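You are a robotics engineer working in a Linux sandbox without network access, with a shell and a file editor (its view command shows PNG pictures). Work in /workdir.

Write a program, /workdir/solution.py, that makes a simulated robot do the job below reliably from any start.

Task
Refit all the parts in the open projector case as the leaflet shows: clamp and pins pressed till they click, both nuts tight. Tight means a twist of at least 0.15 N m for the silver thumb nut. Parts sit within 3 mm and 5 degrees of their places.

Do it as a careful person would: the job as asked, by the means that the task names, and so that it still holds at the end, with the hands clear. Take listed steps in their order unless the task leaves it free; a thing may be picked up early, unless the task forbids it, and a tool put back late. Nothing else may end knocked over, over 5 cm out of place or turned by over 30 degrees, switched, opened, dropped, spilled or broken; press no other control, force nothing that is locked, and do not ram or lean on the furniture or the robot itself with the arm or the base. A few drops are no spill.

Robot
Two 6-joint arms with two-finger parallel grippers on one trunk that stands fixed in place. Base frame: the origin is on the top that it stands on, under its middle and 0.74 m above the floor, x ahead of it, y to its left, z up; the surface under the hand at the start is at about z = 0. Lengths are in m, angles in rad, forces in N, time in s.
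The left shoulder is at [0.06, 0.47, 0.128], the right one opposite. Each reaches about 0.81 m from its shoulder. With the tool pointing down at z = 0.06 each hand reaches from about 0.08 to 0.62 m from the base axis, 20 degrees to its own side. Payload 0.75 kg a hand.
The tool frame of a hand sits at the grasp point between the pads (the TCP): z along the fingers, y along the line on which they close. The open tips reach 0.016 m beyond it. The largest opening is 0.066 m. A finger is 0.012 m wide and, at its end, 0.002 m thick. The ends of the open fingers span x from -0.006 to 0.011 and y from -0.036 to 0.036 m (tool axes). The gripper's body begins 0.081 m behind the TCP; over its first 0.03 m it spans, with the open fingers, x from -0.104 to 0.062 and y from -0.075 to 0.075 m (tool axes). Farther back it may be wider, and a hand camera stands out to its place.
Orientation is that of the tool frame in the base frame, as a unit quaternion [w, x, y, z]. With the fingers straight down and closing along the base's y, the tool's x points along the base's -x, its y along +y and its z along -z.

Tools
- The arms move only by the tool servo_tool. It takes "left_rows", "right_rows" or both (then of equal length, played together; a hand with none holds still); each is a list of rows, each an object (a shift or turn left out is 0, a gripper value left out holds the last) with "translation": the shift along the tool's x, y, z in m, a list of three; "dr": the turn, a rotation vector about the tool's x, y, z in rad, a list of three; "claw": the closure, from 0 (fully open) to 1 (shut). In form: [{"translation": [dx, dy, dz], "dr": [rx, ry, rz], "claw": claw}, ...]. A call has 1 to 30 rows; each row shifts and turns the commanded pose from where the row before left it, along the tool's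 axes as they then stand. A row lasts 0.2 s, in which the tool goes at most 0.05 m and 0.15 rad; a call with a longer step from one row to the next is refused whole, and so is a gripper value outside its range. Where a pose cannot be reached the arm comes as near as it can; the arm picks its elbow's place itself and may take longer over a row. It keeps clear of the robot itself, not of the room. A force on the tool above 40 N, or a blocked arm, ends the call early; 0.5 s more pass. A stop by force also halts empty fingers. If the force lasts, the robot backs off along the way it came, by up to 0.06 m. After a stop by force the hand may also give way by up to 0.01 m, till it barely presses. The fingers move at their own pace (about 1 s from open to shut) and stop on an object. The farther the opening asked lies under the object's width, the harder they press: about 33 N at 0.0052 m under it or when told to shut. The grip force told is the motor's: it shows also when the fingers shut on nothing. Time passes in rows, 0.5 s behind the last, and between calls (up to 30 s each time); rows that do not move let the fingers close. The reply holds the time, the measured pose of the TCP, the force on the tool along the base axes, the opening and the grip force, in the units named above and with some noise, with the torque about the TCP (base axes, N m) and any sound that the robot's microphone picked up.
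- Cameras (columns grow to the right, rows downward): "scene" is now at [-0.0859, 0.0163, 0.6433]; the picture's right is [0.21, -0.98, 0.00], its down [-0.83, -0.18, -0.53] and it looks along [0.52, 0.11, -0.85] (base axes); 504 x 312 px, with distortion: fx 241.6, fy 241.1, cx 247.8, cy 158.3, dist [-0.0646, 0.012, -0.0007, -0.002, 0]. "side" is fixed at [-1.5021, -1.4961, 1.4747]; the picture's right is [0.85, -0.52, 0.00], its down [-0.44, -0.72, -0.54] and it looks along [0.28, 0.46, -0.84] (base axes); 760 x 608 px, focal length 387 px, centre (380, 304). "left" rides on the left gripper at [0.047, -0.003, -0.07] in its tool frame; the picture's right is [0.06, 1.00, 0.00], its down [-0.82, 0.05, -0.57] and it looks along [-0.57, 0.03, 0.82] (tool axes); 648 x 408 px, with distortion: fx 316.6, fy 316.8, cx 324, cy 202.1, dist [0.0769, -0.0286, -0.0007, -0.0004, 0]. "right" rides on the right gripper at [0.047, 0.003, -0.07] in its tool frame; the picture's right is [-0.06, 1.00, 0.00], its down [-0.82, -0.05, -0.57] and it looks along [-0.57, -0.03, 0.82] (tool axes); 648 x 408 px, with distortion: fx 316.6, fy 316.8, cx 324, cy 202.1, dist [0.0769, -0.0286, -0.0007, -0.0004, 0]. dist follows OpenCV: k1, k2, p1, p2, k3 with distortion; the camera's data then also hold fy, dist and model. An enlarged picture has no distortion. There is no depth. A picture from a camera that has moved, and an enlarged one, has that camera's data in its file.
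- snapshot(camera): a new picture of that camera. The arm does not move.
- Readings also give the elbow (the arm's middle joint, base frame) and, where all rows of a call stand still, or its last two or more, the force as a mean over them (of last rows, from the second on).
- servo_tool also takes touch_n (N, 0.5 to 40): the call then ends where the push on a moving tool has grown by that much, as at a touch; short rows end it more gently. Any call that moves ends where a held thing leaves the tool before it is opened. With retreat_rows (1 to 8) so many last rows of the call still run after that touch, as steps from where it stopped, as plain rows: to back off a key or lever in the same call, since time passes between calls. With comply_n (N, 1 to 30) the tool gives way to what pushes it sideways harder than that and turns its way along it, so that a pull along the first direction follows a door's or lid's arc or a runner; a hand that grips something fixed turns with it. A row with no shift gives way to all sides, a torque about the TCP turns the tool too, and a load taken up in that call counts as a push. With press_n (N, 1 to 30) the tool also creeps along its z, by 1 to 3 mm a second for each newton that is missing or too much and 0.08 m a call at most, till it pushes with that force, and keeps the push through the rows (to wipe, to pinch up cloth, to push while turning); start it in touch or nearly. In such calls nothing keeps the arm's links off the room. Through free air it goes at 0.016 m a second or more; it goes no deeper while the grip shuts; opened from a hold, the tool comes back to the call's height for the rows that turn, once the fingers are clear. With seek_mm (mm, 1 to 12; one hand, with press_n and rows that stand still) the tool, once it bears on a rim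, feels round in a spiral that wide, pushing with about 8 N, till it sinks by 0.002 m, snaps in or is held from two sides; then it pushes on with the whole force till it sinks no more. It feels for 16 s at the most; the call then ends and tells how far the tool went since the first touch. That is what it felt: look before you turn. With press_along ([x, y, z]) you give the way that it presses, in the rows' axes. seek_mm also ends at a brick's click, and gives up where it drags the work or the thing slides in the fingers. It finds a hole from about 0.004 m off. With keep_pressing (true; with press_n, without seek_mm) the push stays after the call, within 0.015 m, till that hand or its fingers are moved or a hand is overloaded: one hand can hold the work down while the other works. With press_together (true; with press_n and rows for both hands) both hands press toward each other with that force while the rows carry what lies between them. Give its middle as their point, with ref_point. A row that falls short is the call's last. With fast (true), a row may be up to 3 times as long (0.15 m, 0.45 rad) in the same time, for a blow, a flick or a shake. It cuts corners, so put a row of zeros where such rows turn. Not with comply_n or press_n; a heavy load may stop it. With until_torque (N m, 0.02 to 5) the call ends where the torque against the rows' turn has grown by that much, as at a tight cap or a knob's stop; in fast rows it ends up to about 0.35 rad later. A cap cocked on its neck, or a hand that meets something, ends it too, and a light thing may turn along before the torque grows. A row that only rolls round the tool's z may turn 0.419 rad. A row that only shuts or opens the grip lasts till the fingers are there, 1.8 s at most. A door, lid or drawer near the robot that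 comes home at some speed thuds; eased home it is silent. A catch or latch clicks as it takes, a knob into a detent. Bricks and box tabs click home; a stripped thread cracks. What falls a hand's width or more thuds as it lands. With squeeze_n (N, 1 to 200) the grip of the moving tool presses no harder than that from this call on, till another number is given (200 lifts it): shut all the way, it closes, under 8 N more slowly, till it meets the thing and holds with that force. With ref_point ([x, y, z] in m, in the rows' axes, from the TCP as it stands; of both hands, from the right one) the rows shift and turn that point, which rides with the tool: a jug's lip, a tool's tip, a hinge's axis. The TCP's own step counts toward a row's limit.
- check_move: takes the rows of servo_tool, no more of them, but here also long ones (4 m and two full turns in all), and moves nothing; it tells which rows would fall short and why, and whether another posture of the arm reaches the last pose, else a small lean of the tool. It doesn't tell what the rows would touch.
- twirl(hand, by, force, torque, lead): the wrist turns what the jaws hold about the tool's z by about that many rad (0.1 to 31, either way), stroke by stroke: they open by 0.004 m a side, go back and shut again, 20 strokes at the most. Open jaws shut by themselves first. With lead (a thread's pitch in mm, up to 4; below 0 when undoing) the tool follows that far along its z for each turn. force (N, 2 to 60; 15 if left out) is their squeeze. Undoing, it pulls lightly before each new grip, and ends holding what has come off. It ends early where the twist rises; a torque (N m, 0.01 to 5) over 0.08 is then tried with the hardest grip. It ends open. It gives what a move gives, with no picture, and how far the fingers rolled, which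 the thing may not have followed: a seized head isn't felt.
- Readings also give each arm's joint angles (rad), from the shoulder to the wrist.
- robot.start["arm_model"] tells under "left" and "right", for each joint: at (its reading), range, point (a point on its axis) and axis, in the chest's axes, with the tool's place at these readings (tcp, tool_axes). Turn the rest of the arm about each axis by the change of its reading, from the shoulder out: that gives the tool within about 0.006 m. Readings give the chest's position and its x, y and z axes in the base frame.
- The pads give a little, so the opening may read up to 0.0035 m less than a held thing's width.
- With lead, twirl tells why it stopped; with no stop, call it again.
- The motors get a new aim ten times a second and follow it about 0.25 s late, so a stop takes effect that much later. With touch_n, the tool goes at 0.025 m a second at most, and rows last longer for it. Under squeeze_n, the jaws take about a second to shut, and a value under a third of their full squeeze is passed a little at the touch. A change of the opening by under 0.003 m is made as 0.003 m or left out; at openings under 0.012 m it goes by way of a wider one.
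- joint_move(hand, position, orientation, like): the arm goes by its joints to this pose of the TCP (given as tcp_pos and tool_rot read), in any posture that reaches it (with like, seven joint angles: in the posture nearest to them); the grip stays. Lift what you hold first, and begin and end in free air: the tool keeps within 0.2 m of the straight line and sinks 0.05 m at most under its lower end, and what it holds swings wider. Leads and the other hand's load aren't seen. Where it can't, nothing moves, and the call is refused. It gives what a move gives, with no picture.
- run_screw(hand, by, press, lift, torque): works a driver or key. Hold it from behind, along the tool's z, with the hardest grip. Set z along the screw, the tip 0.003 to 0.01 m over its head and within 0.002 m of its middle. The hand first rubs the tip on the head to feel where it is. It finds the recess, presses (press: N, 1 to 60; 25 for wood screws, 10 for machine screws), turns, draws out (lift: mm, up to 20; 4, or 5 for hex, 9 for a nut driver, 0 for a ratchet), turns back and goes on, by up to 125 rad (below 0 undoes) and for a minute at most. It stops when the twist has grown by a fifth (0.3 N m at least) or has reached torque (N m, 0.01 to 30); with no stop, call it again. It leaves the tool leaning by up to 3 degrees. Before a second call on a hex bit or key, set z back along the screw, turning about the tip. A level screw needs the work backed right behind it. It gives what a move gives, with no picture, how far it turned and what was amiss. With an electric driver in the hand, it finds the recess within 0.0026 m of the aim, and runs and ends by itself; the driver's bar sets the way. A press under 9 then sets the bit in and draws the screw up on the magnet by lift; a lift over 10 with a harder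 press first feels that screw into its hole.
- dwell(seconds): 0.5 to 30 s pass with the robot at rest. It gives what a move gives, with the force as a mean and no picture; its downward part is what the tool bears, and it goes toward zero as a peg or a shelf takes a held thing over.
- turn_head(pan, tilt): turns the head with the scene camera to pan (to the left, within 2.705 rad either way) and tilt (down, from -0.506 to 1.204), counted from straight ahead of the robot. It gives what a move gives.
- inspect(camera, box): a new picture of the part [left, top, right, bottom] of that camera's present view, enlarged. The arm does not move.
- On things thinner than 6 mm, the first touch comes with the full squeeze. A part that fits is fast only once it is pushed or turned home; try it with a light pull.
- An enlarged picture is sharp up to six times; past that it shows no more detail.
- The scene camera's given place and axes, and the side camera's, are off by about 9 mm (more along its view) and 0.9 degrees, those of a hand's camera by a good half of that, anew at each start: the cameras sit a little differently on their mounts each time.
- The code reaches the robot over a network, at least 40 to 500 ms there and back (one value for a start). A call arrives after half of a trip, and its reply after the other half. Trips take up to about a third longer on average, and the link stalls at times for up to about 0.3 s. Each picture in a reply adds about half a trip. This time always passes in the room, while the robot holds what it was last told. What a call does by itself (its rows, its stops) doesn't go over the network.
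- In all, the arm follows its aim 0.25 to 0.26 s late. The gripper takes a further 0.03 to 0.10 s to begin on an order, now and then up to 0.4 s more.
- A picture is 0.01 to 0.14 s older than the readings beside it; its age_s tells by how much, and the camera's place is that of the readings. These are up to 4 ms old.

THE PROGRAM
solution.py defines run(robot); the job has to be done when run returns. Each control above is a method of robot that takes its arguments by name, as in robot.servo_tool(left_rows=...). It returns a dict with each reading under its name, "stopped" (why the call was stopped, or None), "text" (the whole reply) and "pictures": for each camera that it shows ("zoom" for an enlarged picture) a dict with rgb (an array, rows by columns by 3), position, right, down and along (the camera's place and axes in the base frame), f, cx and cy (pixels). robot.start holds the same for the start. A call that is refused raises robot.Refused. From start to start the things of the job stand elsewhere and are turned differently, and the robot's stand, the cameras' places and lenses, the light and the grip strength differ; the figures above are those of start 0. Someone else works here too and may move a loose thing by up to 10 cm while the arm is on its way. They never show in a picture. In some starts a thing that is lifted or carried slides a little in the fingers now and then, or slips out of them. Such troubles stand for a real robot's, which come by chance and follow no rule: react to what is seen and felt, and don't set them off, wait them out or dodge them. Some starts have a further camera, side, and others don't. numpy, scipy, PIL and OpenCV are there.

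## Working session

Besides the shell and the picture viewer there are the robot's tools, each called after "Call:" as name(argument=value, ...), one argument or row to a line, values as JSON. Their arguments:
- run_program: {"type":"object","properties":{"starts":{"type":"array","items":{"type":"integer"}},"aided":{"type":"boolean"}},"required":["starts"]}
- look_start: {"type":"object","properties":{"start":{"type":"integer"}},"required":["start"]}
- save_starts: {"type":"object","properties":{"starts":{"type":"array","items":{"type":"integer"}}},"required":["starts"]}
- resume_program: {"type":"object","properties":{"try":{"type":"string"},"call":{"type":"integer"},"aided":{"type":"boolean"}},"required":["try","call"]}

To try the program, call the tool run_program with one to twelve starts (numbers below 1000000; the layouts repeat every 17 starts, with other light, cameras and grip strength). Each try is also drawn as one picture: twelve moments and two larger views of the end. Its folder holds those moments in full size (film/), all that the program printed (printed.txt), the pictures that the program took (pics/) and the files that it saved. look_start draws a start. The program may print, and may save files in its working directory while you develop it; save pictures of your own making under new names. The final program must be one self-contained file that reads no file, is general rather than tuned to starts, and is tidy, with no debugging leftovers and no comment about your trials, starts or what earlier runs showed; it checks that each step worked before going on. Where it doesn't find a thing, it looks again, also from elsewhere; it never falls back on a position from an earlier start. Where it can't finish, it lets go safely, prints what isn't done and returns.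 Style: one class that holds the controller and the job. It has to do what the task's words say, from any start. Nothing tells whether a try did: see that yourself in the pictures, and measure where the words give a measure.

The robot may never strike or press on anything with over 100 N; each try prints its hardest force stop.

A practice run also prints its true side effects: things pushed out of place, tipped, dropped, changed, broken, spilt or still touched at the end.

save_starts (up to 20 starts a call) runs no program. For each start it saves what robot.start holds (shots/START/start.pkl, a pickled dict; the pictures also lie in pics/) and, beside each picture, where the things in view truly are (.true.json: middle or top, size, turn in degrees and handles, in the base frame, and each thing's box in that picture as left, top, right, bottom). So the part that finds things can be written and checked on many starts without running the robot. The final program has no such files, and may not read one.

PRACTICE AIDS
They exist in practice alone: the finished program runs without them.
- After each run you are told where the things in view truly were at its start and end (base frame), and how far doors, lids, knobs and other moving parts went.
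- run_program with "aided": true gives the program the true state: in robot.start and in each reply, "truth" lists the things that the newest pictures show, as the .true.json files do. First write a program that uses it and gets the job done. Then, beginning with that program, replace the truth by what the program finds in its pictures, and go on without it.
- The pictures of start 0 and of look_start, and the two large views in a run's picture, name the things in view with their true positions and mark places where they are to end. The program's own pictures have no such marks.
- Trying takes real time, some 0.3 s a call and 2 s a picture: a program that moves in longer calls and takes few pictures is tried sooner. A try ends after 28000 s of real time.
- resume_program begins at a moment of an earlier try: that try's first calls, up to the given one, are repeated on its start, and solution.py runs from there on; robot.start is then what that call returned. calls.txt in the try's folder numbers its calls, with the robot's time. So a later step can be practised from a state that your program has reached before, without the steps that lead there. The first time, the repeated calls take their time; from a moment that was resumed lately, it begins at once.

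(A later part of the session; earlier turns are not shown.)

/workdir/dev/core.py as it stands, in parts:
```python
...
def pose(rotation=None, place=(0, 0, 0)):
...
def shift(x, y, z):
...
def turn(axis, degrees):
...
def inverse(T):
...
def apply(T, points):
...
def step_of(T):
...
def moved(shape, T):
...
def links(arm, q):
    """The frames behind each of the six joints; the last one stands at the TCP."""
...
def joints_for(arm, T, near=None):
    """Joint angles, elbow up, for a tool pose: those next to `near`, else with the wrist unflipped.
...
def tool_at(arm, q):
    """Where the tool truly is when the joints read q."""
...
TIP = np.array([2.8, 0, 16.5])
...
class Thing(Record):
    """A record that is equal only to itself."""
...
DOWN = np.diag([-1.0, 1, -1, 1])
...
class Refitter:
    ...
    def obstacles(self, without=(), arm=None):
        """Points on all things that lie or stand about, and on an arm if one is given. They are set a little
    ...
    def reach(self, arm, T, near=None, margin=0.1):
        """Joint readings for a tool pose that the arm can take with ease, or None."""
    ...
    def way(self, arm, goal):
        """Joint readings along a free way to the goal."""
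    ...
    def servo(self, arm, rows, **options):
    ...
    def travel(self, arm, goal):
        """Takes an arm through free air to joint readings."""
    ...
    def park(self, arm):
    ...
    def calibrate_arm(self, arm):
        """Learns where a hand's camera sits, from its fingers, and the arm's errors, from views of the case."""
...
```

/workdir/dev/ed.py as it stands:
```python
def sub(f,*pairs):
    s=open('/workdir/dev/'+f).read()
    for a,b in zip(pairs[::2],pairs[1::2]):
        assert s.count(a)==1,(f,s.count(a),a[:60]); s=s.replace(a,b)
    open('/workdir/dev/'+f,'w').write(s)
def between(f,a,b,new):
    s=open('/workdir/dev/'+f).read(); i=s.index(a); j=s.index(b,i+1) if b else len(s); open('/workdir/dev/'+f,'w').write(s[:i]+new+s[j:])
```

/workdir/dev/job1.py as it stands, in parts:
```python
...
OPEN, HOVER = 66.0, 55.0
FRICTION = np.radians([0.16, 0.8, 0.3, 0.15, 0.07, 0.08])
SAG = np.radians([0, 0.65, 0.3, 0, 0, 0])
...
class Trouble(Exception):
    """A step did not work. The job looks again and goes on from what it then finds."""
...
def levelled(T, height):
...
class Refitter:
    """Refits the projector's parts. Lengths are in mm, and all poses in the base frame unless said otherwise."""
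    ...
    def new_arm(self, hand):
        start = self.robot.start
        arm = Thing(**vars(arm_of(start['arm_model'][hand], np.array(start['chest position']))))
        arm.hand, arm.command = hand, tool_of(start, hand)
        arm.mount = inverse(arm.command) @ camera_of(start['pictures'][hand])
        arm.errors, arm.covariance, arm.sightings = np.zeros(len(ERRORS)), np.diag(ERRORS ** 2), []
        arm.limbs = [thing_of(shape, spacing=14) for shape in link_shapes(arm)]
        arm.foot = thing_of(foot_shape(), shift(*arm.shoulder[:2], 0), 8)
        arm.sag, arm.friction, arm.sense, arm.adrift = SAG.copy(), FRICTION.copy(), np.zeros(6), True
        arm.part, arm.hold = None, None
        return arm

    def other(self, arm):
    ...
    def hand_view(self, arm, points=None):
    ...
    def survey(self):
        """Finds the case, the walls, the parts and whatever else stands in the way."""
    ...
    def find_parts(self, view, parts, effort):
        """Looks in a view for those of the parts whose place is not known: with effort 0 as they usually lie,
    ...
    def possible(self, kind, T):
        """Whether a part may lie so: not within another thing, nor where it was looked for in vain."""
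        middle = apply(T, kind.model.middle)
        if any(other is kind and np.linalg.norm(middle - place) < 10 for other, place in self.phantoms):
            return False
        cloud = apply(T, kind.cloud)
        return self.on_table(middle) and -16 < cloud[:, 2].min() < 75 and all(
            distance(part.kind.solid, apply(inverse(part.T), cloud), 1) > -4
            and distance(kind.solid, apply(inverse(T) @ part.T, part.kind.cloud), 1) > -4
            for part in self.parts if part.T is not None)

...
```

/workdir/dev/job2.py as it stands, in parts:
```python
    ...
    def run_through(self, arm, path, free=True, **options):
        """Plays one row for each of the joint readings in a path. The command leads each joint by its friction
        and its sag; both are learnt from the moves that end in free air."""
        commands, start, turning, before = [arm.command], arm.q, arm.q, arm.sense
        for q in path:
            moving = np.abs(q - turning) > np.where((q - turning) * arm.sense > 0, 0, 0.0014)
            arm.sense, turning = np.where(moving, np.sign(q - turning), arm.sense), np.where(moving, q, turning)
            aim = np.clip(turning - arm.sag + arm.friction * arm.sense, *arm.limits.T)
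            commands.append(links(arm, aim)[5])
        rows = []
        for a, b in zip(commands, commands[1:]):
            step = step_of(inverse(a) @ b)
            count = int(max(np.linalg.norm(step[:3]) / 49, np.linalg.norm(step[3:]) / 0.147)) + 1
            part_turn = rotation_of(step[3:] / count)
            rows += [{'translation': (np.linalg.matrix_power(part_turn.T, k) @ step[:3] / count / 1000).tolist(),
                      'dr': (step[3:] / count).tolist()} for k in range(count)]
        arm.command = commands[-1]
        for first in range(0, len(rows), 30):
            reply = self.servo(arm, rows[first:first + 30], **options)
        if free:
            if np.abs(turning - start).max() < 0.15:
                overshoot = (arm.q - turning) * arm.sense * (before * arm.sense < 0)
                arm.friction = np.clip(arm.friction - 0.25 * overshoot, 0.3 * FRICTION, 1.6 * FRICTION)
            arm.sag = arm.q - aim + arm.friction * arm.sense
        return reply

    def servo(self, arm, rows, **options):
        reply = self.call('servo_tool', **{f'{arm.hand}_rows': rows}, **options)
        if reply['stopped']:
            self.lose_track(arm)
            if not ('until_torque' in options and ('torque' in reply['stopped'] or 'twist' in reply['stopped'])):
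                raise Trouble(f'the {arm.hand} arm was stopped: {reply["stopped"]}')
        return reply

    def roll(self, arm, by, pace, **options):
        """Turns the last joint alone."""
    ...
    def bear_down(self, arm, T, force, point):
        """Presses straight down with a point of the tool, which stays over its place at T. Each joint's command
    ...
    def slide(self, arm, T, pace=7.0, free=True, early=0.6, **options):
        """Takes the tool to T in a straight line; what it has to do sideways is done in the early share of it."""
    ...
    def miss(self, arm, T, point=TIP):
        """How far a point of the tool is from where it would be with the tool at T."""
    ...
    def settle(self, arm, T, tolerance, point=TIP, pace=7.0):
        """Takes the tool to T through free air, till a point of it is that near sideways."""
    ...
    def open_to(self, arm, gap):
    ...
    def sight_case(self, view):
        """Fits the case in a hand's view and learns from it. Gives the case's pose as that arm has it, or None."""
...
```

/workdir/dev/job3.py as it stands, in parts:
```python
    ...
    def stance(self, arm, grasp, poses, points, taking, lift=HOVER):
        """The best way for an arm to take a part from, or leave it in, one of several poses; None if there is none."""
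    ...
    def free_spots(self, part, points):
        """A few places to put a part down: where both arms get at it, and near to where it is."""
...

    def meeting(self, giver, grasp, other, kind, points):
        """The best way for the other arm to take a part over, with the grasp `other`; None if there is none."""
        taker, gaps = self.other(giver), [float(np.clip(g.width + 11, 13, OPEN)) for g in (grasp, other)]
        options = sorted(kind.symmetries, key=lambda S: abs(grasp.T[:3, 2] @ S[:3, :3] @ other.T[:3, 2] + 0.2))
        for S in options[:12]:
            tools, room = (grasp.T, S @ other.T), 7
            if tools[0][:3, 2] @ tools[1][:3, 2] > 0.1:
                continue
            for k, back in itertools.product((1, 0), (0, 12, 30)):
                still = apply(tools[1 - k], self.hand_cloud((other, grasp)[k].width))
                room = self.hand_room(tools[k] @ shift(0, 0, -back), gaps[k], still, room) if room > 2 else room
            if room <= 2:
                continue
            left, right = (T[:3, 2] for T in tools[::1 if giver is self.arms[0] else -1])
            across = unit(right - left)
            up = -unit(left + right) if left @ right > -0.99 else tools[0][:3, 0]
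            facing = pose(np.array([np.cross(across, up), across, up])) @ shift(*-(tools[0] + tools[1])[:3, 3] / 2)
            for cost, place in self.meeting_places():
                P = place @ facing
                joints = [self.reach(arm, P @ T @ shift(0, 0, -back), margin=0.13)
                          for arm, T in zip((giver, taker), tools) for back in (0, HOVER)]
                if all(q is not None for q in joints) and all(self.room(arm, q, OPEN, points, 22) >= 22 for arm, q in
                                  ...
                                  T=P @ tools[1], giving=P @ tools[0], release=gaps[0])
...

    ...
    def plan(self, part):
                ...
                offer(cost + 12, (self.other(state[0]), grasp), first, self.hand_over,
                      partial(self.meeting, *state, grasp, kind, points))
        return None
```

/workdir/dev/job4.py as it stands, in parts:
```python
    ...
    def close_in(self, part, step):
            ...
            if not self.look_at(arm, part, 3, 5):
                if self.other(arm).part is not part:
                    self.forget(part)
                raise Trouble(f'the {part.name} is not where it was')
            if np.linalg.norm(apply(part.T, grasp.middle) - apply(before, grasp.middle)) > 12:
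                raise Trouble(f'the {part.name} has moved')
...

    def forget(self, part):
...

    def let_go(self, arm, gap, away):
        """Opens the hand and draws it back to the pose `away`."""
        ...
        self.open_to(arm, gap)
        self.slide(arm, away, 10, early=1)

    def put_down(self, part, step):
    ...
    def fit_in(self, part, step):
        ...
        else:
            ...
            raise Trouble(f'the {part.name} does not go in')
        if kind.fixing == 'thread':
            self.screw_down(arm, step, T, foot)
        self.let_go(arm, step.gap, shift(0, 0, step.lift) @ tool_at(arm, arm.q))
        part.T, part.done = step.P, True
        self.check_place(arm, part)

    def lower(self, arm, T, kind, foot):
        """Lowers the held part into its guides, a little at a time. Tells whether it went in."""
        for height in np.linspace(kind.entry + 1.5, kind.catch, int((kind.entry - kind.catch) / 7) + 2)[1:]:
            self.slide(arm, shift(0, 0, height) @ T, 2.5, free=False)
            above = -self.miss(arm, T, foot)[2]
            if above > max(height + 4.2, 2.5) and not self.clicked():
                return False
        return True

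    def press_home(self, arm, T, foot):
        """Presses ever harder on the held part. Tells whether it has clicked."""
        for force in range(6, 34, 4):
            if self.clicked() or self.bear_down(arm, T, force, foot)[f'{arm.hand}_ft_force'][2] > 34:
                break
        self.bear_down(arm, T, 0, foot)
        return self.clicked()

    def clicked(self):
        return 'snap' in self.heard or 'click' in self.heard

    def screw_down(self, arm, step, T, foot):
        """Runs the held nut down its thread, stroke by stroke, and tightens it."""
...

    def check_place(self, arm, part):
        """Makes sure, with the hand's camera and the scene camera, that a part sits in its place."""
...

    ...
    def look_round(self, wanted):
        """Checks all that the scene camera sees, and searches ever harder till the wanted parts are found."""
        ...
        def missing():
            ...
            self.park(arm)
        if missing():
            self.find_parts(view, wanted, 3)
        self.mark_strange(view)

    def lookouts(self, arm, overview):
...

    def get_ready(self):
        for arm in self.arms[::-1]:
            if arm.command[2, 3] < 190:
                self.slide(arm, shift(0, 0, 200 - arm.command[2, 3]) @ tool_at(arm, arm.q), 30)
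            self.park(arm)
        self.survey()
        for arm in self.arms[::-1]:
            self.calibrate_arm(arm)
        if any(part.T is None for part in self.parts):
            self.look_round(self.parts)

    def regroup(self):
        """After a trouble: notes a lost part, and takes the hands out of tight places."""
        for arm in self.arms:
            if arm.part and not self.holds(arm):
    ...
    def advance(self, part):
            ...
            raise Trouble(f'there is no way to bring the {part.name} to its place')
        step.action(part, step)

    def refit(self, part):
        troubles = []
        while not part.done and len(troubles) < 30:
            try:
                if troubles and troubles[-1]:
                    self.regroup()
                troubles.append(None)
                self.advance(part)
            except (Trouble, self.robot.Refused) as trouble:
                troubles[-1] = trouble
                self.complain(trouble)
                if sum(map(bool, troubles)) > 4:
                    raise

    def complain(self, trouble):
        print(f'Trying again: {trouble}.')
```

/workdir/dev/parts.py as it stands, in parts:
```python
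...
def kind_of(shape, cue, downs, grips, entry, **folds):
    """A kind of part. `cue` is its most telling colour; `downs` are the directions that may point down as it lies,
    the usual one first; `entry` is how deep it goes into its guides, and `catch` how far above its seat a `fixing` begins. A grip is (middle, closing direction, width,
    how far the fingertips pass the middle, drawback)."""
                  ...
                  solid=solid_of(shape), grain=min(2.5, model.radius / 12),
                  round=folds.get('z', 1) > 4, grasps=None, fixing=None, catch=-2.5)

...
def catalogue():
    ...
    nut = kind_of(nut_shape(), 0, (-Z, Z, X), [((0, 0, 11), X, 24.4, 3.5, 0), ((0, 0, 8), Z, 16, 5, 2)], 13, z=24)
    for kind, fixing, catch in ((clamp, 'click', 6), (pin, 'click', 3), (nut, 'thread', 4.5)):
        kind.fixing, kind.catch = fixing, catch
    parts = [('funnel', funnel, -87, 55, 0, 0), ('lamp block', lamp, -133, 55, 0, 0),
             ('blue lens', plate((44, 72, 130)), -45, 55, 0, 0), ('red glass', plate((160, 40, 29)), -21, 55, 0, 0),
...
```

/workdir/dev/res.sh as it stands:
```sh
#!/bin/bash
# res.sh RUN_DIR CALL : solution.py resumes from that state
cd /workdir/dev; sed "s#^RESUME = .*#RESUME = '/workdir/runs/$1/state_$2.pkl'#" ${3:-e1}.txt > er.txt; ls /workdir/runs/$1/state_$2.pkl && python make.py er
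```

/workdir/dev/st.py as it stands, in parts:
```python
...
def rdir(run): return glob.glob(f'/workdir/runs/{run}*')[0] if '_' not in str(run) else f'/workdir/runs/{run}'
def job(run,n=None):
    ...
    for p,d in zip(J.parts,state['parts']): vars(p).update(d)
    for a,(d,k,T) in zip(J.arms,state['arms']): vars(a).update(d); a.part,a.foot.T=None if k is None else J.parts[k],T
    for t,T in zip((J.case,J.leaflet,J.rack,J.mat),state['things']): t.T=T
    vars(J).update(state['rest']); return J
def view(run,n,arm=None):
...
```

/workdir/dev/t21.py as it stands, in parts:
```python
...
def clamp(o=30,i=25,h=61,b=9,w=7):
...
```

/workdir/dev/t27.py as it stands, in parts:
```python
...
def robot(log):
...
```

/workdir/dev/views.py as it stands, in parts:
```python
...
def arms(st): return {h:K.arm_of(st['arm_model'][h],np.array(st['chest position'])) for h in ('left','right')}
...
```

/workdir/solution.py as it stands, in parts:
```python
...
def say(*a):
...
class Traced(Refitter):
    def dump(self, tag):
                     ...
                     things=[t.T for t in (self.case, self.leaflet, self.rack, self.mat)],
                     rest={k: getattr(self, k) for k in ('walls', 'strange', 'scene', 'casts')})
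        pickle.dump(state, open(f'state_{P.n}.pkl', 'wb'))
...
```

```bash
cd /workdir/dev; export OMP_NUM_THREADS=1 OPENBLAS_NUM_THREADS=1; cat > t39.py <<'E'
from st import *
import matplotlib; matplotlib.use('Agg'); import matplotlib.pyplot as plt
E
python t39.py 2>&1 | tail -1; cat > t39.py <<'E'
from st import *
D=np.array([[l.split()[0]=='True']+l.split()[1:] for l in open(rdir(sys.argv[1])+'/joints.txt')],float)
D=D[D[:,0]==0]; aim,q=np.degrees(D[:,1:7]),np.degrees(D[:,7:13])
a,b=int(sys.argv[2]),int(sys.argv[3])
for i in range(a,b):
    print('%3d'%i,' | '.join('%6.2f %6.2f %5.2f'%(aim[i,j]-aim[i-1,j],q[i,j]-q[i-1,j],aim[i,j]-q[i,j]) for j in range(5)),'%5.1f'%D[i,15])
E
python t39.py 017 1 30; grep STATE ../runs/017_start0/trace.txt | head -3
```

```text
ModuleNotFoundError: No module named 'matplotlib'
  1   0.43   0.25  0.20 |   1.51   1.45 -0.00 |   1.92   1.91 -0.81 |   0.45   0.18  0.39 |  -2.92  -2.57  0.03   2.2
  2  -0.41  -0.02 -0.20 |   0.03   0.24 -0.21 |   0.00   0.08 -0.89 |   0.05   0.06  0.39 |  -0.25  -0.46  0.24   0.5
  3  -0.14  -0.37  0.03 |  -1.80  -0.14 -1.87 |   0.14   0.06 -0.81 |   0.00   0.16  0.23 |  -0.17   0.14 -0.07  -1.5
  4   0.56   0.36  0.23 |   0.00  -0.31 -1.57 |   0.00   0.04 -0.86 |  -0.41  -0.23  0.05 |  -0.18  -0.26  0.02  -0.7
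  5  -0.40  -0.07 -0.10 |   2.44   0.75  0.13 |   0.31   0.33 -0.87 |  -0.00  -0.09  0.14 |  -0.52  -0.67  0.17   2.5
  6  -0.06  -0.13 -0.02 |   0.37   0.29  0.21 |   0.70   0.14 -0.32 |   0.32   0.13  0.34 |  -0.92  -0.73 -0.02  11.3
  7  -0.07   0.01 -0.10 |   0.29  -0.11  0.61 |   0.53   0.41 -0.20 |   0.02  -0.02  0.37 |  -0.82  -0.91  0.07  10.5
  8   0.01  -0.05 -0.05 |  -2.66  -0.55 -1.50 |  -2.60  -1.02 -1.77 |  -0.01   0.12  0.23 |   2.99   2.40  0.66  -2.8
  9   0.91   0.69  0.18 |  -6.97  -8.12 -0.35 |  16.77  15.57 -0.58 |  -1.78  -1.83  0.28 | -22.15 -21.13 -0.35   0.9
 10  -0.00  -0.03  0.20 |  -1.99  -0.77 -1.57 |   0.66   0.58 -0.50 |   0.46   0.58  0.16 |  -1.22  -1.52 -0.05  -0.9
 11   0.00  -0.02  0.23 |   1.59  -0.05  0.07 |  -1.15  -0.01 -1.65 |  -0.41  -0.34  0.09 |   1.27   0.83  0.39  -1.2
 12   0.00   0.06  0.16 |   0.21   0.27  0.01 |  -0.32  -0.23 -1.74 |  -0.00  -0.13  0.22 |   0.16  -0.02  0.57  -0.4
 13  -0.38  -0.02 -0.19 |   0.52   0.43  0.10 |   1.67  -0.01 -0.06 |   0.21   0.13  0.30 |  -1.42  -0.21 -0.64   7.5
 14  -0.00   0.02 -0.21 |   0.38   0.13  0.35 |   0.48   0.52 -0.10 |   0.01  -0.17  0.47 |  -0.86  -1.49 -0.01  10.9
 15  -0.01  -0.25  0.03 |  -2.82  -0.60 -1.87 |  -2.70  -1.74 -1.05 |   0.04   0.22  0.29 |   3.25   2.95  0.29  -3.4
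 16  -0.00  -0.00  0.03 |  -5.96  -7.74 -0.09 |  19.10  18.28 -0.23 |  -1.05  -1.23  0.47 | -29.50 -28.75 -0.46   2.2
 17  -0.00   0.03  0.00 |   0.02   0.03 -0.10 |   0.16   0.43 -0.50 |   0.37  -0.03  0.88 |  -0.56  -0.96 -0.06   1.8
 18   0.00  -0.04  0.04 |   0.09   0.06 -0.07 |  -0.81  -0.10 -1.21 |   0.29   0.23  0.94 |   0.29   0.42 -0.19   0.1
 19   0.00   0.05 -0.01 |   0.11   0.23 -0.19 |  -0.03  -0.20 -1.04 |   0.05   0.04  0.96 |  -0.40   0.07 -0.67   0.6
 20  -0.00  -0.05  0.04 |   0.43   0.01  0.24 |   1.28   0.67 -0.43 |  -0.34  -0.24  0.86 |  -1.42  -1.84 -0.24   6.5
 21  -0.05  -0.13  0.12 |   0.54   0.14  0.64 |   0.40   0.24 -0.27 |   0.21   0.43  0.65 |  -0.94  -1.06 -0.12  10.6
 22   0.36   0.00  0.47 |  -3.53  -1.53 -1.36 |  -2.13  -1.11 -1.29 |  -0.03   1.12 -0.50 |   3.51   3.43 -0.03  -4.7
 23   0.19   0.53  0.12 |   1.90   0.59 -0.04 |   2.98   2.19 -0.49 |  -1.75  -2.67  0.42 |  -4.49  -4.41 -0.11   2.3
 24  -0.73  -0.49 -0.12 |   0.00   0.08 -0.12 |   0.05   0.08 -0.52 |   1.38   0.91  0.90 |   0.00  -0.06 -0.05   1.7
 25   0.46   0.05  0.28 |   0.00   0.02 -0.14 |   0.07   0.05 -0.50 |   0.00   0.58  0.33 |  -0.12   0.09 -0.26   0.2
 26   0.08   0.18  0.18 |   0.49   0.17  0.18 |   0.40   0.39 -0.49 |  -1.22  -1.43  0.53 |  -1.12  -1.41  0.03   6.1
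 27  -0.36   0.09 -0.28 |   0.56   0.18  0.56 |   0.39   0.33 -0.43 |  -0.16  -1.18  1.55 |  -0.95  -1.34  0.41  11.4
 28   0.01  -0.21 -0.05 |  -3.28  -1.47 -1.24 |  -2.22  -1.13 -1.52 |   0.97   1.89  0.64 |   3.48   3.70  0.20  -5.0
 29   0.00  -0.01 -0.05 |  -1.67  -1.59 -1.32 |  -2.08  -2.27 -1.33 |   0.71   0.30  1.05 |   4.12   4.27  0.05  -4.1
939 0 STATE first nut [1.  1.1 1.1 0.7 0.6 1.6] [0.9 0.9 1.1 1.1 1.6 1. ]
985 1321 STATE first nut [1.1 0.8 1.5 1.6 1.6 1.1] [0.9 0.9 1.1 1.1 1.6 1. ]
1006 1355 STATE first nut [1.1 0.8 1.5 1.6 1.6 1.1] [1.6 0.9 1.4 1.1 1.6 1. ]
```

```bash
cd /workdir/dev; cat > e2.txt <<'E'


RESUME = None


def main(job):
    arm = job.arms[0]
    job.travel(arm, job.reach(arm, shift(377, 131, 190) @ turn('z', 20) @ DOWN))
    out = open('exp.txt', 'w', buffering=1)
    base = joints_for(arm, arm.command, arm.q)

    def go(aims, still=0):
        rows = []
        for aim in aims:
            T = links(arm, aim)[5]
            s = step_of(inverse(arm.command) @ T)
            rows.append({'translation': (s[:3] / 1000).tolist(), 'dr': s[3:].tolist()})
            arm.command = T
        r = job.servo(arm, rows + [{}] * still)
        return r

    for j in (1, 2, 0, 4):
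        e = np.eye(6)[j] * np.radians(1)
        for name, seq in (('up', [[0.5, 1, 1.5, 2, 2.5, 3]] + [[3]] * 6), ('slow', [[3 + 0.2 * k] for k in range(1, 5)] + [[3.8]] * 3),
                          ('back', [[3.8 - 0.3 * k] for k in range(1, 10)] + [[1.1]] * 3), ('jump', [[3.2]] * 6), ('jump', [[1.1]] * 6), ('home', [[0]] * 4)):
            line = []
            for aims in seq:
                r = go([base + e * a for a in aims])
                line.append('%.1f:%.2f' % (aims[-1], np.degrees(arm.q - base)[j]))
            print(j, name, *line, '| t %.1f' % r['time_s'], np.round(np.degrees(arm.q - base), 2), file=out)
E
./res.sh 016_start0 938 e2
```

```text
/workdir/runs/016_start0/state_938.pkl
2188 lines
```

Call:
resume_program(
  try="016_start0",
  call=938,
  aided=true,
)

```text
start 0: the program ran to its end; ended at 1417 s after 169 calls; force stops 0; side effects: le nut is still touched; picture: runs/018_start0/film.png
truly, at the start (base frame, m): open projector case middle [0.368, 0.125, 0.038], turned -91.0 degrees; blue fresnel lens middle [0.212, 0.395, 0.034], turned -89.0 degrees; red heat glass middle [0.21, 0.483, 0.034], turned -89.0 degrees; green picture panel middle [0.212, 0.351, 0.034], turned -89.0 degrees; yellow fresnel lens middle [0.211, 0.439, 0.034], turned -89.0 degrees; orange folding mirror middle [0.298, 0.397, 0.034], turned -89.0 degrees; white air filter middle [0.296, 0.485, 0.033], turned -89.0 degrees; cooling fan middle [0.166, 0.225, 0.025], turned 71.0 degrees; brown power board middle [0.43, 0.423, 0.01], turned 64.0 degrees; finned lamp block middle [0.427, 0.512, 0.025], turned 147.0 degrees; light funnel middle [0.386, 0.367, 0.024], turned 173.0 degrees; lens barrel middle [0.341, -0.268, 0.027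], turned -19.0 degrees; optics cover middle [0.431, -0.122, 0.01], turned -98.0 degrees; green main board middle [0.148, -0.073, 0.009], turned 121.0 degrees; round speaker middle [0.528, 0.094, 0.012], turned -126.0 degrees; round speaker middle [0.545, -0.273, 0.012], turned 105.0 degrees
truly, at the end (base frame, m): open projector case middle [0.368, 0.125, 0.038], turned -91.0 degrees; orange folding mirror middle [0.422, 0.024, 0.034], turned -46.0 degrees; white air filter middle [0.351, 0.27, 0.034], turned -91.0 degrees; cooling fan middle [0.351, 0.237, 0.033], turned 89.0 degrees; brown power board middle [0.274, 0.131, 0.034], turned 180.0 degrees; finned lamp block middle [0.424, 0.257, 0.033], turned -90.0 degrees; light funnel middle [0.424, 0.211, 0.032], turned -91.0 degrees; lens barrel middle [0.295, 0.026, 0.035], turned -91.0 degrees; optics cover middle [0.423, 0.134, 0.071], turned -90.0 degrees; green main board middle [0.322, 0.13, 0.037], turned 89.0 degrees; round speaker middle [0.284, 0.203, 0.02], turned -38.0 degrees; round speaker middle [0.285, 0.257, 0.02], turned 149.0 degrees; white lens clamp middle [0.292, 0.025, 0.039], turned 89.0 degrees; purple push pin middle [0.321, 0.094, 0.033], turned 5.0 degrees; silver thumb nut middle [0.427, -0.273, 0.008], turned -172.0 degrees; purple push pin middle [0.322, 0.166, 0.033], turned 5.0 degrees
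```

```bash
cat /workdir/runs/018_start0/exp.txt
```

```text
1 up 3.0:2.94 3.0:3.03 3.0:3.03 3.0:3.03 3.0:3.03 3.0:3.03 3.0:3.04 | t 1278.8 [-0.1  3.   1.2 -0.3 -0.4  0. ]
1 slow 3.2:3.13 3.4:3.26 3.6:3.37 3.8:3.65 3.8:3.72 3.8:3.72 3.8:3.72 | t 1284.6 [-0.1  3.7  1.3 -0.1 -0.5 -0.1]
1 back 3.5:3.92 3.2:3.89 2.9:3.86 2.6:3.95 2.3:3.59 2.0:3.57 1.7:3.21 1.4:2.99 1.1:2.65 1.1:2.58 1.1:2.57 1.1:2.57 | t 1294.7 [-0.1  2.6  1.2 -0.2 -0.3 -0.1]
1 jump 3.2:3.16 3.2:3.16 3.2:3.15 3.2:3.16 3.2:3.23 3.2:3.23 | t 1299.7 [-0.1  3.2  1.2 -0.2 -0.4 -0.1]
1 jump 1.1:2.71 1.1:2.64 1.1:2.62 1.1:2.54 1.1:2.53 1.1:2.46 | t 1304.8 [-0.1  2.5  1.3 -0.1 -0.5 -0.1]
1 home 0.0:1.54 0.0:1.47 0.0:1.48 0.0:1.40 | t 1308.2 [-0.   1.4  1.2 -0.2 -0.3 -0. ]
2 up 3.0:3.63 3.0:3.76 3.0:3.80 3.0:3.83 3.0:3.83 3.0:3.86 3.0:3.86 | t 1315.1 [-0.   1.2  3.9 -0.1 -0.3 -0.1]
2 slow 3.2:3.99 3.4:3.86 3.6:4.30 3.8:4.64 3.8:4.67 3.8:4.61 3.8:4.64 | t 1321.0 [-0.   1.1  4.6 -0.2 -0.2 -0.1]
2 back 3.5:4.64 3.2:4.40 2.9:4.27 2.6:4.12 2.3:3.89 2.0:3.69 1.7:3.04 1.4:2.75 1.1:2.76 1.1:2.70 1.1:2.64 1.1:2.51 | t 1331.0 [-0.1  1.   2.5 -0.1 -0.2 -0.1]
2 jump 3.2:3.96 3.2:4.10 3.2:4.15 3.2:4.15 3.2:4.21 3.2:4.26 | t 1336.0 [-0.1  0.7  4.3 -0.1 -0.5 -0.1]
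2 jump 1.1:3.00 1.1:2.85 1.1:2.82 1.1:2.84 1.1:2.70 1.1:2.73 | t 1341.0 [-0.1  0.7  2.7 -0.1 -0.5 -0.1]
2 home 0.0:1.52 0.0:1.54 0.0:1.43 0.0:1.37 | t 1344.4 [-0.   0.8  1.4 -0.2 -0.4  0. ]
0 up 3.0:2.89 3.0:2.87 3.0:2.88 3.0:2.88 3.0:2.88 3.0:2.92 3.0:2.92 | t 1351.3 [ 2.9  0.6  1.4 -0.2 -0.5  0.3]
0 slow 3.2:3.14 3.4:3.10 3.6:3.19 3.8:3.53 3.8:3.54 3.8:3.55 3.8:3.53 | t 1357.2 [ 3.5  0.7  1.1  0.  -0.2  0.2]
0 back 3.5:3.50 3.2:3.25 2.9:3.23 2.6:2.71 2.3:2.51 2.0:2.24 1.7:1.82 1.4:1.55 1.1:1.55 1.1:1.50 1.1:1.50 1.1:1.49 | t 1367.2 [ 1.5  0.7  0.9 -0.3 -0.1  0.2]
0 jump 3.2:3.30 3.2:3.30 3.2:3.29 3.2:3.30 3.2:3.30 3.2:3.30 | t 1372.2 [ 3.3  0.7  0.7 -0.3  0.   0.4]
0 jump 1.1:1.35 1.1:1.35 1.1:1.42 1.1:1.42 1.1:1.43 1.1:1.42 | t 1377.3 [ 1.4  0.7  0.7 -0.3  0.1  0.4]
0 home 0.0:0.39 0.0:0.39 0.0:0.39 0.0:0.39 | t 1380.7 [ 0.4  0.7  0.6 -0.2  0.2  0.4]
4 up 3.0:2.55 3.0:2.75 3.0:2.78 3.0:2.80 3.0:2.80 3.0:2.82 3.0:2.63 | t 1387.5 [ 0.2  0.6  1.1 -0.1  2.6  0.3]
4 slow 3.2:2.63 3.4:2.63 3.6:3.39 3.8:3.42 3.8:3.38 3.8:3.36 3.8:3.34 | t 1393.4 [ 0.1  0.6  1.  -0.1  3.3  0.2]
4 back 3.5:3.34 3.2:2.94 2.9:2.97 2.6:2.64 2.3:2.51 2.0:2.13 1.7:1.75 1.4:1.27 1.1:0.98 1.1:1.00 1.1:1.00 1.1:1.01 | t 1403.6 [ 0.1  0.6  0.9 -0.2  1.   0.1]
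4 jump 3.2:2.77 3.2:2.79 3.2:2.81 3.2:2.81 3.2:2.81 3.2:2.81 | t 1408.6 [ 0.1  0.6  0.9 -0.1  2.8 -0.1]
4 jump 1.1:1.26 1.1:0.97 1.1:0.95 1.1:0.95 1.1:0.92 1.1:0.92 | t 1413.8 [ 0.1  0.7  0.8 -0.1  0.9  0.3]
4 home 0.0:0.02 0.0:0.06 0.0:0.06 0.0:0.09 | t 1417.2 [0.  0.7 0.8 0.1 0.1 0.2]
```

```bash
cd /workdir; grep servo runs/018_start0/trace.txt | sed 's/\. servo l//; s/gap.*//' | awk 'NR>=7 && NR<=24 || NR>=49 && NR<=64 || NR>=132 && NR<=146' | cut -d' ' -f1,4- | paste - - | cut -c1-150
```

```text
945   1 [386.4 145.6 178.2] F [-2.2  2.8 -0.7] 	946   1 [386.4 145.6 178.1] F [-3.   2.   0.1] 
947   1 [386.6 145.5 177.8] F [-2.4  1.3  0.2] 	948   1 [386.6 145.1 176.2] F [-2.1  1.1  0.9] 
949   1 [386.8 144.6 175.2] F [ 1.6 -1.2  2.4] 	950   1 [386.5 145.  172.7] F [-1.5  0.7  0.1] 
951   1 [386.5 145.  172.6] F [-2.   1.8 -0.2] 	952   1 [386.5 145.  172.4] F [-2.1  1.4  0.5] 
953   1 [386.5 145.  172.3] F [-2.   1.7  0.3] 	954   1 [386.5 145.  171.6] F [-0.4  0.   0.7] 
955   1 [386.4 145.1 171.7] F [-2.9  2.1 -3.2] 	956   1 [386.7 144.8 171.7] F [ 4.3 -5.2  1.3] 
957   1 [386.2 145.3 171.8] F [ 0.3 -0.3 -2.8] 	958   1 [386.6 145.1 173.5] F [ 7.1 -7.5  1.5] 
959   1 [386.2 145.6 173.6] F [ 1.3 -1.5 -2.9] 	960   1 [386.2 145.4 177.2] F [ 4.8 -4.7 -0.6] 
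961   1 [385.8 145.6 178.7] F [ 3.5 -5.9 -1.2] 	962   1 [385.8 146.  181.3] F [ 3.9 -2.9 -1.3] 
987   1 [377.7 153.7 179. ] F [ 3.4 -3.8  0.6] 	988   1 [377.7 153.7 179. ] F [ 2.9 -3.8  0.6] 
989   1 [377.8 153.7 179.1] F [ 4.  -5.6  1.7] 	990   1 [377.4 154.2 179. ] F [ 3.  -3.4  1.5] 
991   1 [376.8 154.9 178.2] F [ 4.5 -4.8  1.9] 	992   1 [375.8 155.8 176.1] F [ 4.7 -5.8  0.6] 
993   1 [375.8 155.9 176.1] F [ 4.8 -5.   0.6] 	994   1 [375.7 156.  176.1] F [ 4.7 -4.4  1. ] 
995   1 [375.6 156.  176.1] F [ 3.9 -4.3  0.5] 	996   1 [375.6 156.1 176.2] F [ 1.3 -1.7 -1.3] 
997   1 [375.8 155.7 177.4] F [-2.2  2.8 -4. ] 	998   1 [375.9 155.2 178.5] F [-0.7  2.1 -1.8] 
999   1 [377.6 153.6 179.1] F [ 3.6 -3.8  0.1] 	1000   1 [377.8 153.7 180.8] F [-0.8  1.5 -3.6] 
1001   1 [378.1 153.3 181.5] F [-0.4  0.4 -2.5] 	1002   1 [379.4 152.2 185. ] F [-1.1  2.5 -2.9] 
1070   1 [375.5 152.9 198.2] F [-2.   2.6 -0.8] 	1071   1 [375.5 152.9 198.3] F [-1.6  1.7 -1.6] 
1072   1 [375.6 152.9 198.4] F [-2.4  2.  -1.8] 	1073   1 [375.6 152.9 198.4] F [-1.   1.  -0.5] 
1074   1 [375.6 152.9 198.4] F [ 0.9 -1.2  0.4] 	1075   1 [374.5 154.4 198.7] F [-2.9  3.6 -3.4] 
1076   1 [374.6 154.4 198.8] F [ 3.4 -3.   1.3] 	1077   1 [374.5 154.5 198.7] F [ 3.7 -3.2  1.8] 
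1078   1 [374.5 154.6 198.6] F [ 1.9 -2.8  2.1] 	1079   1 [374.5 154.6 198.5] F [ 2.6 -2.6  1.6] 
1080   1 [374.5 154.6 198.5] F [-0.2  0.  -0.9] 	1081   1 [375.5 153.5 198.5] F [ 1.4 -0.7  0.6] 
1082   1 [375.6 153.5 198.6] F [-1.5  2.4 -1.8] 	1083   1 [376.3 153.  198.7] F [-1.9  2.8 -1. ] 
1084   1 [376.8 152.6 198.8] F [-2.6  2.8 -1.9] 	
```

```bash
cd /workdir/dev; export OMP_NUM_THREADS=1 OPENBLAS_NUM_THREADS=1; python - <<'E'
from ed import *
sub('parts.py',"    for kind, fixing, catch in ((clamp, 'click', 6), (pin, 'click', 3), (nut, 'thread', 4.5)):\n        kind.fixing, kind.catch = fixing, catch\n","    clamp.fixing, pin.fixing, nut.fixing = 'click', 'click', 'thread'\n",
 "grasps=None, fixing=None, catch=-2.5)","grasps=None, fixing=None)",
 """`entry` is how deep it goes into its guides, and `catch` how far above its seat a `fixing` begins. A grip""","""`entry` is how deep it goes into its guides. A grip""")
sub('job1.py',"FRICTION = np.radians([0.16, 0.8, 0.3, 0.15, 0.07, 0.08])","FRICTION = np.radians([0.19, 0.76, 0.36, 0.17, 0.1, 0.1])",
 "        arm.part, arm.hold = None, None\n","        arm.part, arm.hold, arm.reversals = None, None, np.zeros(6)\n")
sub('job2.py',"""        if free:
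            if np.abs(turning - start).max() < 0.15:
                overshoot = (arm.q - turning) * arm.sense * (before * arm.sense < 0)
                arm.friction = np.clip(arm.friction - 0.25 * overshoot, 0.3 * FRICTION, 1.6 * FRICTION)
            arm.sag = arm.q - aim + arm.friction * arm.sense
        return reply
""","""        if free:
            small, reversed_ = np.abs(turning - start).max() < 0.15, before * arm.sense < 0
            if small:
                arm.reversals = np.minimum(arm.reversals + reversed_, 12)
                overshoot = (arm.q - turning) * arm.sense * reversed_
                arm.friction = np.clip(arm.friction - overshoot / (arm.reversals + 4), 0.3 * FRICTION, 2.2 * FRICTION)
            arm.sag = arm.sag + (arm.q - aim + arm.friction * arm.sense - arm.sag) * (0.7 if small else 1)
        return reply

    def relax(self, arm):
        \"\"\"Takes the lead off an arm's command, so that the joints do not creep on while it stands.\"\"\"
        arm.sense = np.zeros(6)
        self.run_through(arm, [arm.q], free=False)
""")
between('job4.py',"    def lower","    def press_home",'''    def lower(self, arm, T, kind, foot):
        """Feels the held part into its guides with a light push, and shifts it about where it sticks too early.
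        Tells whether it went in."""
        lowest, stuck, centre, drift, aside = np.inf, 0, np.zeros(3), np.zeros(3), np.zeros(3)
        for _ in range(70):
            place = -self.miss(arm, T, foot)
            if place[2] < lowest - 0.7:
                centre = place * (1, 1, 0) if stuck > 2 else centre
                lowest, stuck = place[2], 0
            else:
                stuck += 1
            inside = place[2] < (kind.entry - 2.5 if kind.fixing else 2.5)
            if self.clicked() or place[2] < -1.5 or (inside and stuck > 1) or stuck > 22:
                return inside or self.clicked()
            drift = np.clip(drift + 0.4 * (place - centre - aside) * (1, 1, 0), -1.5, 1.5)
            aside = 0.62 * np.sqrt(max(stuck - 1, 0)) * np.array([np.cos(0.9 * stuck), np.sin(0.9 * stuck), 0])
            self.slide(arm, shift(*centre + aside - drift + (place[2] - 3.2) * Z) @ T, 3, free=False, early=1)
        return False

''')
between('job4.py',"    def screw_down","    def check_place",'''    def screw_down(self, arm, part, gap):
        """Runs a nut that sits on its stud down the thread, stroke by stroke. Tells whether it got tight."""
        limit, was_tight = 0.1, False
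        for stroke in range(20):
            self.open_to(arm, gap + 2)
            self.roll(arm, arm.q[5] - 2.7, 0.41)
            case = self.sight_case(self.hand_view(arm))
            place = (self.case.T if case is None else case) @ part.place
            upright = levelled(tool_at(arm, arm.q) @ DOWN, 0) @ DOWN
            self.settle(arm, pose(upright[:3, :3], place[:3, 3] + (TIP[2] + 10) * Z), 0.8, TIP * Z)
            self.relax(arm)
            self.servo(arm, [{'claw': 1.0}], squeeze_n=15)
            if not 20 < arm.gap < 28:
                return False
            if stroke == 0:
                self.bear_down(arm, tool_at(arm, arm.q), 0.5, TIP * Z)
            stopped = self.roll(arm, arm.q[5] + 2.7, 0.2, until_torque=limit)['stopped']
            tight = bool(stopped) and self.tighten(arm)
            if tight and (stroke >= 6 or was_tight):
                return True
            was_tight, limit = tight, limit + 0.04 * bool(stopped and not tight)
        return False

    def tighten(self, arm):
        """Turns on slowly with the hardest grip. Tells whether the twist has risen to twice what is needed."""
        self.servo(arm, [{'claw': 1.0}], squeeze_n=200)
        twists = [0.0]
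        while len(twists) < 40 and np.mean(twists[-2:]) < 0.3 and arm.q[5] > -3:
            twists.append(self.roll(arm, 0.022, 0.03)[f'{arm.hand}_moment'] @ -tool_at(arm, arm.q)[:3, 2])
        return np.mean(twists[-3:]) > 0.24

''')
sub('job4.py',"""        if kind.fixing == 'thread':
            self.screw_down(arm, step, T, foot)
        self.let_go(arm, step.gap, shift(0, 0, step.lift) @ tool_at(arm, arm.q))
        part.T, part.done = step.P, True
""","""        arm.part, part.T, part.done = None, step.P, True
        fast = kind.fixing != 'thread' or self.screw_down(arm, part, step.gap)
        self.let_go(arm, step.gap, shift(0, 0, step.lift) @ tool_at(arm, arm.q), squeeze_n=200)
        if not fast:
            part.done = False
            raise Trouble(f'the {part.name} does not get tight')
""","""    def let_go(self, arm, gap, away):""","""    def let_go(self, arm, gap, away, **options):""","self.slide(arm, away, 10, early=1)","self.slide(arm, away, 10, early=1, **options)")
sub('trace.txt',"            vars(a).update(d)\n","            vars(a).update(d)\n            if 'reversals' not in d: a.friction = FRICTION.copy()\n")
E
./res.sh 015_start0 720
```

```text
/workdir/runs/015_start0/state_720.pkl
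2216 lines
```

Call:
resume_program(
  try="015_start0",
  call=720,
  aided=true,
)

```text
start 0: the program ran to its end; ended at 1657 s after 484 calls; force stops 0; side effects: none; picture: runs/019_start0/film.png
truly, at the start (base frame, m): open projector case middle [0.368, 0.125, 0.038], turned -91.0 degrees; blue fresnel lens middle [0.212, 0.395, 0.034], turned -89.0 degrees; red heat glass middle [0.21, 0.483, 0.034], turned -89.0 degrees; green picture panel middle [0.212, 0.351, 0.034], turned -89.0 degrees; yellow fresnel lens middle [0.211, 0.439, 0.034], turned -89.0 degrees; orange folding mirror middle [0.298, 0.397, 0.034], turned -89.0 degrees; white air filter middle [0.296, 0.485, 0.033], turned -89.0 degrees; cooling fan middle [0.166, 0.225, 0.025], turned 71.0 degrees; brown power board middle [0.43, 0.423, 0.01], turned 64.0 degrees; finned lamp block middle [0.427, 0.512, 0.025], turned 147.0 degrees; light funnel middle [0.386, 0.367, 0.024], turned 173.0 degrees; lens barrel middle [0.341, -0.268, 0.027], turned -19.0 degrees; optics cover middle [0.431, -0.122, 0.01], turned -98.0 degrees; green main board middle [0.148, -0.073, 0.009], turned 121.0 degrees; round speaker middle [0.528, 0.094, 0.012], turned -126.0 degrees; round speaker middle [0.545, -0.273, 0.012], turned 105.0 degrees
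truly, at the end (base frame, m): open projector case middle [0.366, 0.126, 0.038], turned -90.0 degrees; blue fresnel lens middle [0.422, 0.171, 0.034], turned -90.0 degrees; red heat glass middle [0.422, 0.147, 0.034], turned -90.0 degrees; green picture panel middle [0.422, 0.123, 0.034], turned 90.0 degrees; yellow fresnel lens middle [0.421, 0.099, 0.034], turned -90.0 degrees; orange folding mirror middle [0.421, 0.026, 0.034], turned -45.0 degrees; white air filter middle [0.349, 0.271, 0.034], turned -90.0 degrees; cooling fan middle [0.349, 0.238, 0.033], turned 90.0 degrees; brown power board middle [0.273, 0.132, 0.034], turned -180.0 degrees; finned lamp block middle [0.422, 0.259, 0.033], turned -90.0 degrees; light funnel middle [0.422, 0.213, 0.032], turned -90.0 degrees; lens barrel middle [0.295, 0.027, 0.035], turned -90.0 degrees; optics cover middle [0.421, 0.136, 0.07], turned -90.0 degrees; green main board middle [0.321, 0.131, 0.037], turned 90.0 degrees; round speaker middle [0.282, 0.204, 0.02], turned -37.0 degrees; round speaker middle [0.282, 0.257, 0.02], turned 149.0 degrees
```

```bash
cd /workdir; dev/sum.sh 019 | cut -c1-700; cat > dev/tr.sh <<'E'
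#!/bin/bash
# tr.sh RUN FROM TO : compact trace
awk -v a=$2 -v b=$3 '$1>=a && $1<=b' /workdir/runs/$1*/trace.txt | grep -v "STATE" | sed 's/\. servo //; s/cam moved.*rest//; s/\[ */[/g; s/  */ /g; s/ g [0-9.]*//' | awk '{if($3=="miss"||$3=="bear"){$1="";$2="";sub(/deg.*/,"");printf " |%s", $0} else {$2=""; printf "\n%s", $0}}' | cut -c1-${4:-130}; echo
E
chmod +x dev/tr.sh; grep "Mz" runs/019_start0/trace.txt | awk '{for(i=1;i<=NF;i++) if($i=="Mz") printf "%s:%s ",$1,$(i+1)}'; echo; grep STATE runs/019_start0/trace.txt | tail -1
```

```text
== 019_start0
 909:pR 923:dR 932:pL 949:fL -> first nut  0.66, 1.36, 1.08
 | end ['1204', '1657']
739:0.17 753:-0.14 816:-0.09 823:0.13 832:-0.09 836:-0.09 837:-0.11 838:-0.11 840:-0.14 875:0.16 877:0.14 879:0.18 880:0.15 881:0.16 882:0.16 883:-0.14 895:-0.10 898:0.09 899:-0.12 900:0.12 901:0.10 902:0.12 903:-0.09 910:0.11 977:0.05 984:0.01 993:0.03 1000:-0.01 1008:0.05 1015:0.01 1022:0.09 1029:-0.09 1032:0.19 1033:0.21 1034:0.23 1035:0.23 1036:0.25 1037:0.19 1038:0.26 1039:0.31 1040:0.22 1041:0.25 1042:0.30 1043:0.25 1044:0.32 1045:0.33 1125:0.00 1133:0.00 1140:0.00 1147:0.03 1155:-0.04 1162:0.04 1169:0.02 1176:0.03 1183:-0.13 1186:0.16 1187:0.24 1188:0.23 1189:0.29 1190:0.24 1191:0.25 1192:0.28 1193:0.28 1194:0.27 1195:0.29 1196:0.28 1197:0.32 
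1204 1657 STATE end [0.9 1.2 0.9 0.8 1.2 1. ] [0.9 1.  0.9 0.8 2.1 1.2]
```

```bash
cd /workdir/dev; export OMP_NUM_THREADS=1 OPENBLAS_NUM_THREADS=1; python - <<'E'
from ed import *
sub('job4.py',"""        while len(twists) < 40 and np.mean(twists[-2:]) < 0.3 and arm.q[5] > -3:""","""        while len(twists) < 30 and np.mean(twists[-2:]) < 0.29 and arm.q[5] > -3:""",
"return np.mean(twists[-3:]) > 0.24","return np.mean(twists[-3:]) > 0.2",
"Tells whether the twist has risen to twice what is needed.","Tells whether the twist has risen well over what is needed.",
"""                if self.other(arm).part is not part:
                    self.forget(part)
                raise Trouble(f'the {part.name} is not where it was')""","""                if self.other(arm).part is not part:
                    self.phantoms.append((part.kind, apply(part.T, part.kind.model.middle)))
                    self.forget(part)
                raise Trouble(f'the {part.name} is not where it was')""",
"""        if missing():
            self.find_parts(view, wanted, 3)
""","""        if missing():
            self.phantoms.clear()
            self.find_parts(view, wanted, 3)
""")
sub('job1.py',"if any(other is kind and np.linalg.norm(middle - place) < 10 for other, place in self.phantoms):","if sum(other is kind and np.linalg.norm(middle - place) < 10 for other, place in self.phantoms) > 1:",
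"nor where it was looked for in vain","nor where it was twice looked for in vain")
sub('job3.py',"""    def meeting(self, giver""","""    def shedding(self, arm, points):
        \"\"\"A stance for putting the held part down just as it hangs; None if there is none.\"\"\"
        grasp, part = Thing(T=inverse(arm.hold), width=arm.width, cost=0), arm.part
        lowest = apply(DOWN, np.r_[apply(arm.hold, part.kind.model.corners), [TIP]])[:, 2].min()
        poses = [shift(*spot - lowest * Z) @ turn('z', a) @ DOWN @ arm.hold
                 for spot in self.free_spots(part, points) for a in range(0, 360, 45)]
        step = self.stance(arm, grasp, poses, points, False)
        if step:
            step.action = self.put_down
        return step

    def meeting(self, giver""","""                      partial(self.meeting, *state, grasp, kind, points))
        return None""","""                      partial(self.meeting, *state, grasp, kind, points))
        return holder and self.shedding(holder, points)""")
between('job4.py',"    def get_ready","    def regroup",'''    def get_ready(self):
        for arm in self.arms[::-1]:
            if tool_at(arm, arm.q)[2, 3] < 190:
                self.slide(arm, shift(0, 0, 200 - tool_at(arm, arm.q)[2, 3]) @ tool_at(arm, arm.q), 30)
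            self.park(arm)
        if self.case.T is None:
            self.survey()
        for arm in self.arms[::-1]:
            self.calibrate_arm(arm)
        if any(part.T is None for part in self.parts):
            self.look_round(self.parts)
        return True

''')
between('job4.py',"        step.action(part, step)\n",None,'''        step.action(part, step)
        return part.done

    def withdraw(self):
        """Puts down what the hands still hold, and takes them out of the way."""
        for arm in self.arms:
            step = arm.part and self.shedding(arm, self.obstacles([arm.part]))
            if step:
                self.put_down(arm.part, step)
        for arm in self.arms:
            self.park(arm)
        return True

    def persist(self, action, patience):
        """Repeats an action till it tells that it is done. Tells whether it came to that."""
        troubled = False
        for _ in range(3 * patience):
            try:
                if troubled:
                    self.regroup()
                troubled = False
                if action():
                    return True
            except (Trouble, self.robot.Refused) as trouble:
                self.complain(trouble)
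                troubled, patience = True, patience - 1
                if not patience:
                    break
        return False

    def complain(self, trouble):
        print(f'Trouble: {trouble}.')

    def work(self):
        if self.persist(self.get_ready, 3):
            for part in self.parts:
                if not self.persist(partial(self.advance, part), 8):
                    break
        self.persist(self.withdraw, 3)
        undone = [part.name for part in self.parts if not part.done]
        print('Not fitted: ' + ', '.join(undone) + '.' if undone else 'All parts are fitted.')


def run(robot):
    Refitter(robot).work()
''')
open('e1.txt','w').write('''

RESUME = None


def main(job):
    if RESUME:
        job.get_ready = lambda: True
        advance = job.advance
        job.advance = lambda part: part.done or advance(part)
    job.work()
    for arm in job.arms:
        say('ARM', arm.hand, np.degrees(arm.errors[:6]), arm.errors[6:9], np.degrees(arm.errors[9:12]), arm.errors[12:15], np.degrees(arm.errors[15:]))
''')
sub('trace.txt',"for k in ('walls', 'strange', 'scene', 'casts')","for k in ('walls', 'strange', 'scene', 'casts', 'phantoms') if k != 'phantoms'")
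E
python make.py e1; cat > st2.sh <<'E'
E
rm st2.sh; free -m | head -2; df -h /workdir | tail -1; du -sh ../runs/019_start0
```

```text
2258 lines
               total        used        free      shared  buff/cache   available
Mem:            3984         357        3653          13         194        3627
/dev/vda        252G  4.0G   78G   5% /
151M	../runs/019_start0
```

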